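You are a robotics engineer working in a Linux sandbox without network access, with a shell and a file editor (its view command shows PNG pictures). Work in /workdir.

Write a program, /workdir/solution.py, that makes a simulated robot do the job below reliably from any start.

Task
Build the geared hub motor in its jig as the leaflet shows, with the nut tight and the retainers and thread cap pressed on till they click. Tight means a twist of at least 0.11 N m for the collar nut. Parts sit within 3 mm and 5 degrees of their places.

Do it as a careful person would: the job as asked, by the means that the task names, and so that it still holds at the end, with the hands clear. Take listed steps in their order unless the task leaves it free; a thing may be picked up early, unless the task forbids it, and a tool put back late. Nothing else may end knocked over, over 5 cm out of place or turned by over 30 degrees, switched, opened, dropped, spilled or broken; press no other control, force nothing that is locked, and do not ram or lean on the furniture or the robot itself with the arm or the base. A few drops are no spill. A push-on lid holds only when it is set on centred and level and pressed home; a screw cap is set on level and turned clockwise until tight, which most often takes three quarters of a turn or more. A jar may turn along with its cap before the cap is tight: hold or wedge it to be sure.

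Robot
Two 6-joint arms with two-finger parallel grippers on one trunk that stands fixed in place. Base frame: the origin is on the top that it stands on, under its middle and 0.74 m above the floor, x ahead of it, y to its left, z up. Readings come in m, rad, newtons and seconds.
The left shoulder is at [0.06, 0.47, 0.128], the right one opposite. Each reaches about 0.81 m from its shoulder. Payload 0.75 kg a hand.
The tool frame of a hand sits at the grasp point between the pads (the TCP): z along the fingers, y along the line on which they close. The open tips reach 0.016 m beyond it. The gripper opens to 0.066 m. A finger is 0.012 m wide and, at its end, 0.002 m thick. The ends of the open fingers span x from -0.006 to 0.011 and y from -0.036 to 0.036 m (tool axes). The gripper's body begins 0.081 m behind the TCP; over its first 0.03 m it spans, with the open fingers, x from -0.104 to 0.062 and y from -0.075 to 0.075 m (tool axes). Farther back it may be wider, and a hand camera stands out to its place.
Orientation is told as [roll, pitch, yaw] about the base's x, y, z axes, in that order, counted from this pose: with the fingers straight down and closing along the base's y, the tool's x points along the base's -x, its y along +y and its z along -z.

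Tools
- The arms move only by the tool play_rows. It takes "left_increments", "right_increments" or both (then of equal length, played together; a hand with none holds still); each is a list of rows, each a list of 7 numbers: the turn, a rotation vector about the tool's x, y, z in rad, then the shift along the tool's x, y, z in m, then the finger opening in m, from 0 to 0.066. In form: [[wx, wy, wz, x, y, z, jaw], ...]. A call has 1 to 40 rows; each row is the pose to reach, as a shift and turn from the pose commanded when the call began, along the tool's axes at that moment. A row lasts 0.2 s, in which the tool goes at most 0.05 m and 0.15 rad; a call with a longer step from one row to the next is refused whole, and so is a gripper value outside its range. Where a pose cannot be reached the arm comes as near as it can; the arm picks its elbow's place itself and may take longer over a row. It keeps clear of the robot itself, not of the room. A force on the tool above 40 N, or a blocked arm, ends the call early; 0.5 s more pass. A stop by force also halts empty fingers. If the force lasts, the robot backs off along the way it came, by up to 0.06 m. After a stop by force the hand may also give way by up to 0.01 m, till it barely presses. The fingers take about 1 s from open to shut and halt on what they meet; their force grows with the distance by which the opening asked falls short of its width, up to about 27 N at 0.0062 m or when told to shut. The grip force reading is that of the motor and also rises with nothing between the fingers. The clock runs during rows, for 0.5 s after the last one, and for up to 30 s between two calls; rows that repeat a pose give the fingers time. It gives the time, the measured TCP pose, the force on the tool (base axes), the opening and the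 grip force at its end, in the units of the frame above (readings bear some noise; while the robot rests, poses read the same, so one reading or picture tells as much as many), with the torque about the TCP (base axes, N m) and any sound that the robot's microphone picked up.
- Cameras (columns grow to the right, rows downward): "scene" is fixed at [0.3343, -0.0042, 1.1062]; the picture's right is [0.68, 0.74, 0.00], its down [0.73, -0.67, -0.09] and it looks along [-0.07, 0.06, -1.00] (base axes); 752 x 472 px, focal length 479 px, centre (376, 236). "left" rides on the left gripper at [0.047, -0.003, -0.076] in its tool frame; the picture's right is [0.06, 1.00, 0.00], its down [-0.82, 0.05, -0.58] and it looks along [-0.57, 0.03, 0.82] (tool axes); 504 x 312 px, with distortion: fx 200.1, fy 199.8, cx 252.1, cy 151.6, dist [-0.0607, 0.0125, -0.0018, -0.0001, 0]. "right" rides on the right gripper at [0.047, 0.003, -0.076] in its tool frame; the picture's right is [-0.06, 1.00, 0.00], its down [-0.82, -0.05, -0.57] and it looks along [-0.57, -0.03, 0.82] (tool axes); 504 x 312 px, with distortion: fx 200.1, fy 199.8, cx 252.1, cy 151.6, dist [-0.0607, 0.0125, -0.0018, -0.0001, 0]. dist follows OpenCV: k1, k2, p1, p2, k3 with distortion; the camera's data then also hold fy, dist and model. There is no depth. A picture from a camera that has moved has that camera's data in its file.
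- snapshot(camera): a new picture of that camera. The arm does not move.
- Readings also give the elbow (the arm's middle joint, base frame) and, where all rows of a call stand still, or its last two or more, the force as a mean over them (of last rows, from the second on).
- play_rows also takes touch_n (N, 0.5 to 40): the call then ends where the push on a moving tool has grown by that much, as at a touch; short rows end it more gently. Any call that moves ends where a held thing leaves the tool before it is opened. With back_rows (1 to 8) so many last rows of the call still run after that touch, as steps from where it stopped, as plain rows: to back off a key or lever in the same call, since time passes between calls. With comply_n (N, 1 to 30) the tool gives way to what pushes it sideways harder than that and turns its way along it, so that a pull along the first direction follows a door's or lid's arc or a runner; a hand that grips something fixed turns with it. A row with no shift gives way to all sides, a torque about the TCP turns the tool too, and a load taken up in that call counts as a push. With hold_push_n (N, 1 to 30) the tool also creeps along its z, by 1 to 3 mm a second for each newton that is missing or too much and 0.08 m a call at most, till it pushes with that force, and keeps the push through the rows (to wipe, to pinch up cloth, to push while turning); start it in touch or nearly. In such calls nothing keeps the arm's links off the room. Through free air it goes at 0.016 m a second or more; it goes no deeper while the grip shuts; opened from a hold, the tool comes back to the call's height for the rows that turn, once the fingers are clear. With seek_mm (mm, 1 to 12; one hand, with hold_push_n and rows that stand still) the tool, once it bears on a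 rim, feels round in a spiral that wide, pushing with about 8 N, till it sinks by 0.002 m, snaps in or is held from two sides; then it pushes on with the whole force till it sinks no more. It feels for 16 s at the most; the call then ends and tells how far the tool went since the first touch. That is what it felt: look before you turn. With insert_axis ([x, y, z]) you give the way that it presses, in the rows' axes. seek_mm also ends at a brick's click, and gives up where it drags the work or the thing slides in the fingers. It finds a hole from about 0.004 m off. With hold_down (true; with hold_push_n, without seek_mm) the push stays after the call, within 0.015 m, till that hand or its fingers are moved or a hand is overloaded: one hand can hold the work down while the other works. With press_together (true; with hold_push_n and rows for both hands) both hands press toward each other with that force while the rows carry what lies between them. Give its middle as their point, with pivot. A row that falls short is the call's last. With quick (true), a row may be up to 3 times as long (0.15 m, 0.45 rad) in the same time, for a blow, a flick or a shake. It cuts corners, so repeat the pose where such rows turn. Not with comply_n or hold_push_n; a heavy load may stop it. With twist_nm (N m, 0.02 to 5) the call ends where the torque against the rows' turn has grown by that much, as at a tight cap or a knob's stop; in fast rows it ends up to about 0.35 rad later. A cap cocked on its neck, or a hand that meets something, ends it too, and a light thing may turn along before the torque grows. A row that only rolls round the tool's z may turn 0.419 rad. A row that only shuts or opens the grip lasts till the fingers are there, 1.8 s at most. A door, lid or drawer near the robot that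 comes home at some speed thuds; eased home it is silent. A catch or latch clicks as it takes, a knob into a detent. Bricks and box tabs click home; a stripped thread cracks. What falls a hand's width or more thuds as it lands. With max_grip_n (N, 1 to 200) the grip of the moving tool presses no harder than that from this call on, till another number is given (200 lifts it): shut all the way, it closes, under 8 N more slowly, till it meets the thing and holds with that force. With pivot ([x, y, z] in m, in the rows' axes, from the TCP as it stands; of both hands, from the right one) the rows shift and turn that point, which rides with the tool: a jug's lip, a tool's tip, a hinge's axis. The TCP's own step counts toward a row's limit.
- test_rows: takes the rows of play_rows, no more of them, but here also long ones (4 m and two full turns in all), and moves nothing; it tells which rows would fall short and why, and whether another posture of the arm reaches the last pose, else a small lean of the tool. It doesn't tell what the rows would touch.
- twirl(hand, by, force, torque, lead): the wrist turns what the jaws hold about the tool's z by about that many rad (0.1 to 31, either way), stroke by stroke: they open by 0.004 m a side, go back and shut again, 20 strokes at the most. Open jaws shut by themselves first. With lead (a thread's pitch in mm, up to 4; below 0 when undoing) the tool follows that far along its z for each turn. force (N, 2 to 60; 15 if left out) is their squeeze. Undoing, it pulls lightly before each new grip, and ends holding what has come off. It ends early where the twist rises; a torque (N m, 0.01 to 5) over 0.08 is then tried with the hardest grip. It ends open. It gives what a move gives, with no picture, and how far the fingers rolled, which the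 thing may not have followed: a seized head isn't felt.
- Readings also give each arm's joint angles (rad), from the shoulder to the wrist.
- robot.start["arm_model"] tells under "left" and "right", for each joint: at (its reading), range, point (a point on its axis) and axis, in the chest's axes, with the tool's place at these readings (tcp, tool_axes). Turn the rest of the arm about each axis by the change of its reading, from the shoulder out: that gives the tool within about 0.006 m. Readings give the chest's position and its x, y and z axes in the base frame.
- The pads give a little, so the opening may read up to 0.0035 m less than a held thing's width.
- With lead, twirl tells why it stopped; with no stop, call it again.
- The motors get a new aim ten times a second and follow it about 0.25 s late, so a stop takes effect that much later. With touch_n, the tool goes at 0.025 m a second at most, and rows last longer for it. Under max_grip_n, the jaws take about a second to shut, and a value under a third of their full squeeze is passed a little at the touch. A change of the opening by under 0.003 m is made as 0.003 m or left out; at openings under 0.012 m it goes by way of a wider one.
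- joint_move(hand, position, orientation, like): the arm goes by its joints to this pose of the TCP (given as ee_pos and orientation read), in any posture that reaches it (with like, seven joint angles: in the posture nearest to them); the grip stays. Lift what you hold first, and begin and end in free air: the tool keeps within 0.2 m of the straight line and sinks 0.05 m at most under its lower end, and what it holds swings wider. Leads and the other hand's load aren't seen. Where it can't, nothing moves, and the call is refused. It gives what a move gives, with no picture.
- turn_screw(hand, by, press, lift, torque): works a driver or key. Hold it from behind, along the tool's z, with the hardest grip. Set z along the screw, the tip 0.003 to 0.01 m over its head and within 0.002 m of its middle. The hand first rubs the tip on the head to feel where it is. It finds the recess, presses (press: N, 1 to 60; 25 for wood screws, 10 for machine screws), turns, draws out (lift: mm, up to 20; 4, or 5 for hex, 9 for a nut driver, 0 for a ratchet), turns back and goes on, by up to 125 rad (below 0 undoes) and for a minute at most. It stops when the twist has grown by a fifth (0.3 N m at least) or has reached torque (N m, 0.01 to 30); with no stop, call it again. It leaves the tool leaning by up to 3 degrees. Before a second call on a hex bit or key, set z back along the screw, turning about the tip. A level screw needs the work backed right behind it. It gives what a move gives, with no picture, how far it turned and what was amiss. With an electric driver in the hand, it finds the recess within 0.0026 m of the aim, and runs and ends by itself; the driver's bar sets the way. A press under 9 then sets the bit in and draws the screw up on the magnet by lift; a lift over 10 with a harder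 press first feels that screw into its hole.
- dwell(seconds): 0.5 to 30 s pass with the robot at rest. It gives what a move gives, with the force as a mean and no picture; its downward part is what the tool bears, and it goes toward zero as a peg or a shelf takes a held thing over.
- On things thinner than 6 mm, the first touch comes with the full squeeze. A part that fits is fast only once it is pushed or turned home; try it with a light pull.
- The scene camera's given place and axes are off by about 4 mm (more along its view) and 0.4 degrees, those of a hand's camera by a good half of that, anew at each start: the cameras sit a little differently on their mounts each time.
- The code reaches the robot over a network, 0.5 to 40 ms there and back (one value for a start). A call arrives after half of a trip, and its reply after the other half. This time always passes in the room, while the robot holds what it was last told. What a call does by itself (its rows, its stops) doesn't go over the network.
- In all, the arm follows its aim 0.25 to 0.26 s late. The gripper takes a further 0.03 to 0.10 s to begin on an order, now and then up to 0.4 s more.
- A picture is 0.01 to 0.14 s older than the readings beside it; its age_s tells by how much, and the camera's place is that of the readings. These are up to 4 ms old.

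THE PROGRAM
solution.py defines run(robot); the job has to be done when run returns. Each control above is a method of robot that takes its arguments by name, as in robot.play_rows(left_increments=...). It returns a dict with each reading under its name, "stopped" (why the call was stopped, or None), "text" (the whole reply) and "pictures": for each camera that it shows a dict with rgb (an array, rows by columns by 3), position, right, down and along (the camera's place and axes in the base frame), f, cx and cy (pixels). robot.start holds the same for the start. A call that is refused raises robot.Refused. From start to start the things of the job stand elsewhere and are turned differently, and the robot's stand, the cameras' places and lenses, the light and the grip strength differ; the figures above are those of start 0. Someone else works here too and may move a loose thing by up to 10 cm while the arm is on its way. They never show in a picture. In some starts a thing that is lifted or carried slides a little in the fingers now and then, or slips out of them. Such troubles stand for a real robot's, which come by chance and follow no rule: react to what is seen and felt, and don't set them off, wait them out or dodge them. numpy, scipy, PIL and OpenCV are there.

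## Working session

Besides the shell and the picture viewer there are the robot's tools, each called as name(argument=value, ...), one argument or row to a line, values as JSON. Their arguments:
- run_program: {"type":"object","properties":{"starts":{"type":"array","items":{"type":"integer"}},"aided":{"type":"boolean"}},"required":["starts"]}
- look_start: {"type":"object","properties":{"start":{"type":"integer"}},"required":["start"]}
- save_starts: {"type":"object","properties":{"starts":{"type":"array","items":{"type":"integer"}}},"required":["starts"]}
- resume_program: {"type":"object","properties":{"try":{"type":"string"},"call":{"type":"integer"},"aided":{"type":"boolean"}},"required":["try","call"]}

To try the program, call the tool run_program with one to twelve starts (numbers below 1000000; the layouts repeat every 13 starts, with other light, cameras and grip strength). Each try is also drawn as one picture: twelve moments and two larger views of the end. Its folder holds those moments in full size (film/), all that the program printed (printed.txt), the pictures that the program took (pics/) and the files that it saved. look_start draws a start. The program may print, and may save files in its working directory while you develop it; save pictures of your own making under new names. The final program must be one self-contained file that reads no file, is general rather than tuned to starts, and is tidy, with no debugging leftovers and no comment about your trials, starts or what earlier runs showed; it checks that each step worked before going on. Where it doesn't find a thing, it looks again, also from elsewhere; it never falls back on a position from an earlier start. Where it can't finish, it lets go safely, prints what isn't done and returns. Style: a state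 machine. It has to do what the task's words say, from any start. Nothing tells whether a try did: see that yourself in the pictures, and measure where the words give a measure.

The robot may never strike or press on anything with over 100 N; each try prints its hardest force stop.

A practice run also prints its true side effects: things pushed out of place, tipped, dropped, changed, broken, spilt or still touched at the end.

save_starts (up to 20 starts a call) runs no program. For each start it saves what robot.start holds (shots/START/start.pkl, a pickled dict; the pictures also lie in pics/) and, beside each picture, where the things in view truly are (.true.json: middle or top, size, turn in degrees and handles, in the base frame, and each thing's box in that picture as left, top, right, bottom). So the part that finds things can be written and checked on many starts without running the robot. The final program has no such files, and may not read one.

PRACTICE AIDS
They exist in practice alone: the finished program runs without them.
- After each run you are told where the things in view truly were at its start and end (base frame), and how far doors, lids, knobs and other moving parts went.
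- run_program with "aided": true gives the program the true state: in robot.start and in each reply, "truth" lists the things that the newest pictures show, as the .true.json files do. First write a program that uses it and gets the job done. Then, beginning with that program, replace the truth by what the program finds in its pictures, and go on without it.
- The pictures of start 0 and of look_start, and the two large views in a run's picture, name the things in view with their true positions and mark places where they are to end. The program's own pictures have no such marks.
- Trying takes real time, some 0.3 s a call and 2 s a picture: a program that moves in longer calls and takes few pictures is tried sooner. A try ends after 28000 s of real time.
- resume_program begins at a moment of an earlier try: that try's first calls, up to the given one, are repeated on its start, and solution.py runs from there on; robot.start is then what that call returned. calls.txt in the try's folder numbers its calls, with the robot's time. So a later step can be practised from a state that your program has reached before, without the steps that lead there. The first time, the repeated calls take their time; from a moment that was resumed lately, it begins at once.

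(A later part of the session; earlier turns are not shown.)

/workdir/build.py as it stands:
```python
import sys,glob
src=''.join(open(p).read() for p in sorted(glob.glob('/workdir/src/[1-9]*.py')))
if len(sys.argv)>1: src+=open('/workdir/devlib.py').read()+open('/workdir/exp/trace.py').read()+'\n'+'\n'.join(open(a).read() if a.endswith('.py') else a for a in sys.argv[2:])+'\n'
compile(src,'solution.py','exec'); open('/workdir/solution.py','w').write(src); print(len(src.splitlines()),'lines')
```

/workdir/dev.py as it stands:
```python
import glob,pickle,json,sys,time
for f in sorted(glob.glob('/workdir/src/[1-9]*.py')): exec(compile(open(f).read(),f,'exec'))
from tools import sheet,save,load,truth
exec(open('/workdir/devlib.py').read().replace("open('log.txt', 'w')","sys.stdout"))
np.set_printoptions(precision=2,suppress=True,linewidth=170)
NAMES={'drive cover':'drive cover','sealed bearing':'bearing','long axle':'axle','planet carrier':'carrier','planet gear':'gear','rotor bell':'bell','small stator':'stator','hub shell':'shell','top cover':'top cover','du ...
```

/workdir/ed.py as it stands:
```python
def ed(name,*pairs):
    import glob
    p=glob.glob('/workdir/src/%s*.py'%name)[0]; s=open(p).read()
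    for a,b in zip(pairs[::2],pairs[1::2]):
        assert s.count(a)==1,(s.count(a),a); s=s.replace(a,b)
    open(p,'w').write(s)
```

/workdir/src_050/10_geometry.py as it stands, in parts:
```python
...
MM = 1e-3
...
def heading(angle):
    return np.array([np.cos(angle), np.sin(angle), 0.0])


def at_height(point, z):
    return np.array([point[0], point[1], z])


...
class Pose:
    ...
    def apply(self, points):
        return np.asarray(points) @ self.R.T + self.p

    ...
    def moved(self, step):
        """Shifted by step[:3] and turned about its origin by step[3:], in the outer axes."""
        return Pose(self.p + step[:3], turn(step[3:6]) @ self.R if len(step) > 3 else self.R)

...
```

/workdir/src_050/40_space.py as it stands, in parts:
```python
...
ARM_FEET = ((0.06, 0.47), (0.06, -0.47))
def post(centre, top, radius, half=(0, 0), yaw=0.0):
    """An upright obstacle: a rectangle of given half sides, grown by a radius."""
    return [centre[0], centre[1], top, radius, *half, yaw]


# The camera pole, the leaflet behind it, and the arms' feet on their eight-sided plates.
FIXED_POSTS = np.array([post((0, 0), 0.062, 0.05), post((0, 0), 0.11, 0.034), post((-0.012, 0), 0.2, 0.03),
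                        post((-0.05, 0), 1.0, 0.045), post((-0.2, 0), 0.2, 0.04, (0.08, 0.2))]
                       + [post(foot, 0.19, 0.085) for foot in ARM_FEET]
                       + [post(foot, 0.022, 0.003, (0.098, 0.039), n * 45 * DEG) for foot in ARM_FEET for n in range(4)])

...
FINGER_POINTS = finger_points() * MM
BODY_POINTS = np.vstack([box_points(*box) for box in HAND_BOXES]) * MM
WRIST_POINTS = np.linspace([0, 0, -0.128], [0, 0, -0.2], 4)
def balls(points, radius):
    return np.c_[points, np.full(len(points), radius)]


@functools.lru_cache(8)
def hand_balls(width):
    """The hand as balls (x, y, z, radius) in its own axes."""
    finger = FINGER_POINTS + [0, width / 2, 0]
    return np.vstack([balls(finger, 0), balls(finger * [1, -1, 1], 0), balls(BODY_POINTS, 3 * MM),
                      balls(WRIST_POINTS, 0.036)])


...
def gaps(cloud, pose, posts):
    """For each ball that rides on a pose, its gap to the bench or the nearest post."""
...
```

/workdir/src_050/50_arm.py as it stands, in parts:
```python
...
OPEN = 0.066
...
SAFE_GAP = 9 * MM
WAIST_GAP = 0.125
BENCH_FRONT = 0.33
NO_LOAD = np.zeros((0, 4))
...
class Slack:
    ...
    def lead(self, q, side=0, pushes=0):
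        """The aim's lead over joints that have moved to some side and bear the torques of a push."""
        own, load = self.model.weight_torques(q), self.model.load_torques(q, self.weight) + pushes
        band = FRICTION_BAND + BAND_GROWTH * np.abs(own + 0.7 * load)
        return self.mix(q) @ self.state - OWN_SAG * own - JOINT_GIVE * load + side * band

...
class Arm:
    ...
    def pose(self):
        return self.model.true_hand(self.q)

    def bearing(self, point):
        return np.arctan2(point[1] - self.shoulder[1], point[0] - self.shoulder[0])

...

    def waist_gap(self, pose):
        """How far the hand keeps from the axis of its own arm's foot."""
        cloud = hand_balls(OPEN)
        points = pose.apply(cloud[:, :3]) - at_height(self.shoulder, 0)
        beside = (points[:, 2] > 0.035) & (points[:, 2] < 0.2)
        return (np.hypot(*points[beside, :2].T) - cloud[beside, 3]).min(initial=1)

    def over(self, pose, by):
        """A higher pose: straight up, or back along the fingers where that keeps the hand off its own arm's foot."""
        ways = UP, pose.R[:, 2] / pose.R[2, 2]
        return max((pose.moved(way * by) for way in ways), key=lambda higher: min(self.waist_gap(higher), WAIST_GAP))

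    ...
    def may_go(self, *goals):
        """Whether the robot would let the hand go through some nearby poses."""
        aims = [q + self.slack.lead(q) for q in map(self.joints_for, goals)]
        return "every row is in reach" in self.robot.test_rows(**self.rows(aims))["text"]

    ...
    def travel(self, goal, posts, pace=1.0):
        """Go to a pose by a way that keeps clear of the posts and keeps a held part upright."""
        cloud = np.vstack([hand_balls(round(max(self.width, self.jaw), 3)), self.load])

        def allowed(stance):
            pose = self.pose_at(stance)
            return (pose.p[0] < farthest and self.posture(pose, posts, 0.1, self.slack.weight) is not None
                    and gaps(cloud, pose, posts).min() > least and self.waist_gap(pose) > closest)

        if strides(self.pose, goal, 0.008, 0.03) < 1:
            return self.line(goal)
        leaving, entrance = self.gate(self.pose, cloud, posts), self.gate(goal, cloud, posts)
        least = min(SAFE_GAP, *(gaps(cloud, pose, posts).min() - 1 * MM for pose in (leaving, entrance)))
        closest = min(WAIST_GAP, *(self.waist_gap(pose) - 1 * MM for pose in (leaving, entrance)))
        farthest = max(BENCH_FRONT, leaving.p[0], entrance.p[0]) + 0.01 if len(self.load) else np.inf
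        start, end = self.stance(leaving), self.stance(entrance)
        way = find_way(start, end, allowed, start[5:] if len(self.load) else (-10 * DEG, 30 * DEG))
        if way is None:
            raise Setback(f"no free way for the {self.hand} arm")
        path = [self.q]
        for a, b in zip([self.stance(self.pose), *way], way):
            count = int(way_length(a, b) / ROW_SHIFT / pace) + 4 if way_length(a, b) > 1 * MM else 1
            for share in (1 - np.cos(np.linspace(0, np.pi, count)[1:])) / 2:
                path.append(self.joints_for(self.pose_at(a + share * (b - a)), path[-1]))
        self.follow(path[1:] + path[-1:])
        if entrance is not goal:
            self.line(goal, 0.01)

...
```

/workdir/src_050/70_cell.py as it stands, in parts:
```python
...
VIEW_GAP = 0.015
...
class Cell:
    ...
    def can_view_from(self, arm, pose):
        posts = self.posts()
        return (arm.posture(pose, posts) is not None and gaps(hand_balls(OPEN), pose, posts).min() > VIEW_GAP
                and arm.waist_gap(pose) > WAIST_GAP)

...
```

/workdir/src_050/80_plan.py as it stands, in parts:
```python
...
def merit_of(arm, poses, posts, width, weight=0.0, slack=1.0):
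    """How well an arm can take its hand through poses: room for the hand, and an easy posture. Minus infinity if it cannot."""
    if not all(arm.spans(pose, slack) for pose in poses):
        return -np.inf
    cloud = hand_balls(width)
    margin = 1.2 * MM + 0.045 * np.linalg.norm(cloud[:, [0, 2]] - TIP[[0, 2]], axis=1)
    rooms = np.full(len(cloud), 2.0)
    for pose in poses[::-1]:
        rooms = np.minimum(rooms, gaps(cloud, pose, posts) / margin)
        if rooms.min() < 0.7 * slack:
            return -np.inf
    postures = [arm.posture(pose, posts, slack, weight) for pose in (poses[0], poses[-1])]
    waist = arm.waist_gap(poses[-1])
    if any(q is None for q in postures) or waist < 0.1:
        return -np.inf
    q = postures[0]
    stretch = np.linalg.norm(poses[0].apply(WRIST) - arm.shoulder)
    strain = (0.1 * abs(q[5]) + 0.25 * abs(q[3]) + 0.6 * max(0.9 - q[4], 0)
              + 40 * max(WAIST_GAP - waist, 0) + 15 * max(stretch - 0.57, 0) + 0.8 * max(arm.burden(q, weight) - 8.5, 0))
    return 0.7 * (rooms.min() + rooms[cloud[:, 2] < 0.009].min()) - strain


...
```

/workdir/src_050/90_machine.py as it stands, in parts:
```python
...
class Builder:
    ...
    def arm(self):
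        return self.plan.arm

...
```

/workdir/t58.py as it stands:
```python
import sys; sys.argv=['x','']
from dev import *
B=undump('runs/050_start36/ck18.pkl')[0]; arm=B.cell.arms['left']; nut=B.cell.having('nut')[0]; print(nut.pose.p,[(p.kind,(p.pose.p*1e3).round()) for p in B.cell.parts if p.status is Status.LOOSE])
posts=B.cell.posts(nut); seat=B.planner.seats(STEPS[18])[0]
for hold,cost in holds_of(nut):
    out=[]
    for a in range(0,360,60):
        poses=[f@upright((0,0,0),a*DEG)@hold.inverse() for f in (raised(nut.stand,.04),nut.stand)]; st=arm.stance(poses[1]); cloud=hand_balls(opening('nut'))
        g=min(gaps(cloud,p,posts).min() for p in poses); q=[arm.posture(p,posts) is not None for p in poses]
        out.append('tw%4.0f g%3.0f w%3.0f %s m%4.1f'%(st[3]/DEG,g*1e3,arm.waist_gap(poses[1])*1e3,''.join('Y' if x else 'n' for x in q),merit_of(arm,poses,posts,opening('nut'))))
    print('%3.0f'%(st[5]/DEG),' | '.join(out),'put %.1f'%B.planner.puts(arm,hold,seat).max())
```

```bash
cd /workdir && python - <<'E'
from ed import ed
ed('40','''# The camera pole, the leaflet behind it, and the arms' feet on their eight-sided plates.
FIXED_POSTS = np.array([post((0, 0), 0.062, 0.05), post((0, 0), 0.11, 0.034), post((-0.012, 0), 0.2, 0.03),
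                        post((-0.05, 0), 1.0, 0.045), post((-0.2, 0), 0.2, 0.04, (0.08, 0.2))]
                       + [post(foot, 0.19, 0.085) for foot in ARM_FEET]
''','''# The camera pole, the leaflet that leans back behind it, and the arms' feet with their boxes and eight-sided plates.
FIXED_POSTS = np.array([post((0, 0), 0.062, 0.05), post((0, 0), 0.11, 0.034), post((-0.012, 0), 0.2, 0.03), post((-0.05, 0), 1.0, 0.045)]
                       + [post((-0.27 - 0.35 * z, 0), z + 0.05, 0, (0.2, 0.35)) for z in np.arange(6) * 0.05]
                       + [post(foot, top, radius) for foot in ARM_FEET for top, radius in ((0.085, 0.075), (0.19, 0.06))]
                       + [post((x - 0.13, y), 0.072, 0.003, (0.07, 0.05)) for x, y in ARM_FEET]
''',
'''@functools.lru_cache(8)
def hand_balls(width):
    """The hand as balls (x, y, z, radius) in its own axes."""
    finger = FINGER_POINTS + [0, width / 2, 0]
    return np.vstack([balls(finger, 0), balls(finger * [1, -1, 1], 0), balls(BODY_POINTS, 3 * MM),
                      balls(WRIST_POINTS, 0.036)])
''','''@functools.lru_cache(16)
def hand_balls(width):
    """The hand as balls (x, y, z, radius) in its own axes."""
    finger = FINGER_POINTS + [0, width / 2, 0]
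    return np.vstack([balls(finger, 0), balls(finger * [1, -1, 1], 0), balls(BODY_POINTS, 3 * MM), balls(WRIST_POINTS, 0.036)])


def solid_hand(width):
    """The hand with the room between its fingers filled, so that nothing gets between them."""
    return np.vstack([hand_balls(width), hand_balls(width / 3)[:2 * len(FINGER_POINTS):3]])
''')
ed('50','''WAIST_GAP = 0.125
''','''FOOT_GAP = 0.016
FOOT_PROBES = np.array([[2, 39, -13, 93], [2, -39, -13, 93], [-2, 33, -86, 123], [-2, -33, -86, 123]]) * MM
''','''    def waist_gap(self, pose):
        """How far the hand keeps from the axis of its own arm's foot."""
        cloud = hand_balls(OPEN)
        points = pose.apply(cloud[:, :3]) - at_height(self.shoulder, 0)
        beside = (points[:, 2] > 0.035) & (points[:, 2] < 0.2)
        return (np.hypot(*points[beside, :2].T) - cloud[beside, 3]).min(initial=1)
''','''    def foot_gap(self, pose):
        """About how much nearer to its own arm's foot the robot lets the hand come."""
        x, y, z = (pose.apply(FOOT_PROBES[:, :3]) - at_height(self.shoulder, 0)).T
        return (np.hypot(np.maximum(np.hypot(x, y) - 0.035, 0), np.maximum(z - 0.057, 0)) - FOOT_PROBES[:, 3]).min()
''','min(self.waist_gap(higher), WAIST_GAP)','min(self.foot_gap(higher), FOOT_GAP)',
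'self.waist_gap(pose) > closest','self.foot_gap(pose) > closest','min(WAIST_GAP, *(self.waist_gap(pose)','min(FOOT_GAP, *(self.foot_gap(pose)',
'np.vstack([hand_balls(round(max(self.width, self.jaw), 3)), self.load])','np.vstack([solid_hand(round(max(self.width, self.jaw), 3)), self.load])',
'''        """Whether the robot would let the hand go through some nearby poses."""
        aims = [q + self.slack.lead(q) for q in map(self.joints_for, goals)]
''','''        """Whether the robot would let the hand go through some nearby poses, even a little nearer to the arm's foot."""
        nearer = [goal.moved(-5 * MM * heading(self.bearing(goal.p))) for goal in goals]
        aims = [q + self.slack.lead(q) for q in map(self.joints_for, nearer)]
''')
ed('70','''gaps(hand_balls(OPEN), pose, posts).min() > VIEW_GAP
                and arm.waist_gap(pose) > WAIST_GAP)''','''gaps(solid_hand(OPEN), pose, posts).min() > VIEW_GAP
                and arm.foot_gap(pose) > FOOT_GAP)''')
ed('80','''    waist = arm.waist_gap(poses[-1])
    if any(q is None for q in postures) or waist < 0.1:''','''    foot = arm.foot_gap(poses[-1])
    if any(q is None for q in postures) or foot < -0.008:''','40 * max(WAIST_GAP - waist, 0)','80 * max(FOOT_GAP - foot, 0)')
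E
python build.py dev; sed -i 's/waist_gap/foot_gap/' t58.py; python t58.py; (python t30.py 0 1 2 3 4 5 6 > v/o1.txt 2>&1 &  python t30.py 7 8 9 10 11 12 > v/o2.txt 2>&1; wait); cat v/o1.txt v/o2.txt
```

```text
2465 lines
[-0.01  0.36  0.  ] [('nut', array([ -6., 358.,   0.])), ('cap', array([361., 397.,   0.]))]
 -0 tw 116 g-11 w-42 Yn m-inf | tw 175 g-43 w-18 nn m-inf | tw-127 g -3 w-40 Yn m-inf | tw -67 g -9 w-39 Yn m-inf | tw  -6 g  2 w-12 YY m-inf | tw  56 g -2 w-35 YY m-inf put 2.7
 10 tw 116 g -0 w-34 YY m-inf | tw 175 g-23 w -2 nn m-inf | tw-127 g -0 w-29 YY m-inf | tw -67 g-18 w-46 Yn m-inf | tw  -6 g-13 w-28 Yn m-inf | tw  55 g-14 w-45 Yn m-inf put 2.8
-10 tw 116 g-20 w-49 Yn m-inf | tw 175 g-60 w-34 nn m-inf | tw-127 g-18 w-49 Yn m-inf | tw -67 g -9 w-31 YY m-inf | tw  -6 g-11 w  3 YY m-inf | tw  55 g -0 w-24 YY m-inf put 2.6
 20 tw 116 g -1 w-26 YY m-inf | tw 175 g  1 w 12 nn m-inf | tw-127 g  1 w-19 YY m-inf | tw -67 g-22 w-53 Yn m-inf | tw  -6 g-30 w-44 nn m-inf | tw  55 g-27 w-55 Yn m-inf put 2.8
-20 tw 116 g-22 w-55 Yn m-inf | tw 175 g-61 w-50 nn m-inf | tw-127 g-30 w-59 nn m-inf | tw -67 g-10 w-26 YY m-inf | tw  -6 g-24 w 13 YY m-inf | tw  55 g  0 w-20 YY m-inf put 2.5
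 30 tw 115 g-15 w-23 nn m-inf | tw 175 g -8 w 19 nn m-inf | tw-126 g  2 w-15 YY m-inf | tw -67 g-22 w-59 Yn m-inf | tw  -6 g-53 w-60 nn m-inf | tw  55 g-34 w-65 nn m-inf put 2.8
-30 tw 115 g-22 w-61 Yn m-inf | tw 175 g-61 w-67 nn m-inf | tw-126 g-34 w-69 nn m-inf | tw -67 g-15 w-23 nn m-inf | tw  -6 g-29 w 18 YY m-inf | tw  55 g  1 w-16 YY m-inf put 2.5
 40 tw 115 g-17 w-20 nn m-inf | tw 175 g-21 w 23 nn m-inf | tw-126 g  2 w-12 YY m-inf | tw -67 g-24 w-64 Yn m-inf | tw  -6 g-71 w-77 nn m-inf | tw  55 g-41 w-74 nn m-inf put 2.6
-40 tw 115 g-28 w-65 Yn m-inf | tw 175 g-73 w-84 nn m-inf | tw-126 g-47 w-77 nn m-inf | tw -67 g-25 w-21 nn m-inf | tw  -6 g-44 w 22 nn m-inf | tw  55 g  3 w-13 YY m-inf put 2.5
0 21s driv r-0 m4.5 T6.8/8.3|bell r-40 m3.9 T6.4/8.5|stat l-0 m4.2 T7.1/8.6|shel l-0 m4.3 T4.7/8.4
1 21s driv r-0 m4.5 T6.2/8.4|bell r-40 m3.9|stat l-0 m4.2 T7.4/8.6|shel l0 m4.3 T3.8/8.4
2 21s bell r-40 m4.0|stat l20 m3.9 T7.3/8.6
3 21s bell r-40 m3.9 T6.4/8.5
4 20s bell r-40 m4.0|stat l30 m3.6 T8.4/8.3
5 22s driv r-0 m4.5 T6.8/8.3|bell r-40 m3.9|stat l-0 m4.2 T7.5/8.6|shel l-0 m4.3 T2.4/8.5
6 20s bell r-40 m4.0|stat l20 m3.8 T8.0/8.6
7 22s driv r-0 m4.5 T5.8/8.4|bell r-40 m3.9|stat l-0 m4.2 T8.2/8.6|shel l-0 m4.3 T5.2/8.4
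8 21s driv r-0 m4.5 T6.4/8.3|bell r-40 m3.9|stat l-0 m4.2 T7.1/8.6|shel l-0 m4.3 T4.2/8.5
9 20s bell r-40 m4.1|stat l40 m3.3 T8.3/8.6
10 22s bell r-40 m4.0|stat l20 m3.8 T7.8/8.6|top  l-0 m4.2 T5.1/8.3|nut NONE
11 21s bell r-40 m4.0|stat l20 m3.8 T7.4/8.6|top  l-0 m4.2 T5.1/8.4
12 22s driv r-0 m4.5 T6.6/8.3|bell r-40 m4.0 T6.5/8.5|stat l-0 m4.1 T7.5/8.6|shel l-0 m4.3 T4.8/8.5
```

```bash
cd /workdir; ls; wc -l src/*
```

```text
build.py
cam.py
dev.py
devlib.py
ed.py
exp
fing.py
fing2.py
fit1.py
hf.py
kin.py
lg.py
lib0.py
mv.py
pics
prof.py
prof2.py
prof3.py
refine.py
rf.py
runs
setshape.py
sfm.py
shots
solution.py
src
src_044
src_047
src_048
src_050
src_old
start0
t1.py
t10.py
t11.py
t12.py
t13.py
t14.py
t15.py
t16.py
t17.py
t18.py
t19.py
t2.py
t20.py
t21.py
t22.py
t23.py
t24.py
t25.py
t26.py
t27.py
t28.py
t29.py
t3.py
t30.py
t31.py
t32.py
t33.py
t34.py
t35.py
t36.py
t37.py
t38.py
t39.py
t4.py
t40.py
t41.py
t42.py
t43.py
t44.py
t45.py
t46.py
t47.py
t48.py
t49.py
t5.py
t50.py
t51.py
t52.py
t53.py
t54.py
t55.py
t56.py
t57.py
t57b.py
t58.py
t59.py
t6.py
t60.py
t61.py
t7.py
t8.py
t9.py
tf.py
tools.py
tp.py
v
   175 src/10_geometry.py
   244 src/20_model.py
   175 src/30_edges.py
   104 src/35_shapes.py
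   106 src/37_find.py
    86 src/40_space.py
   371 src/50_arm.py
   154 src/60_job.py
   243 src/70_cell.py
   210 src/80_plan.py
   452 src/90_machine.py
  2320 total
```

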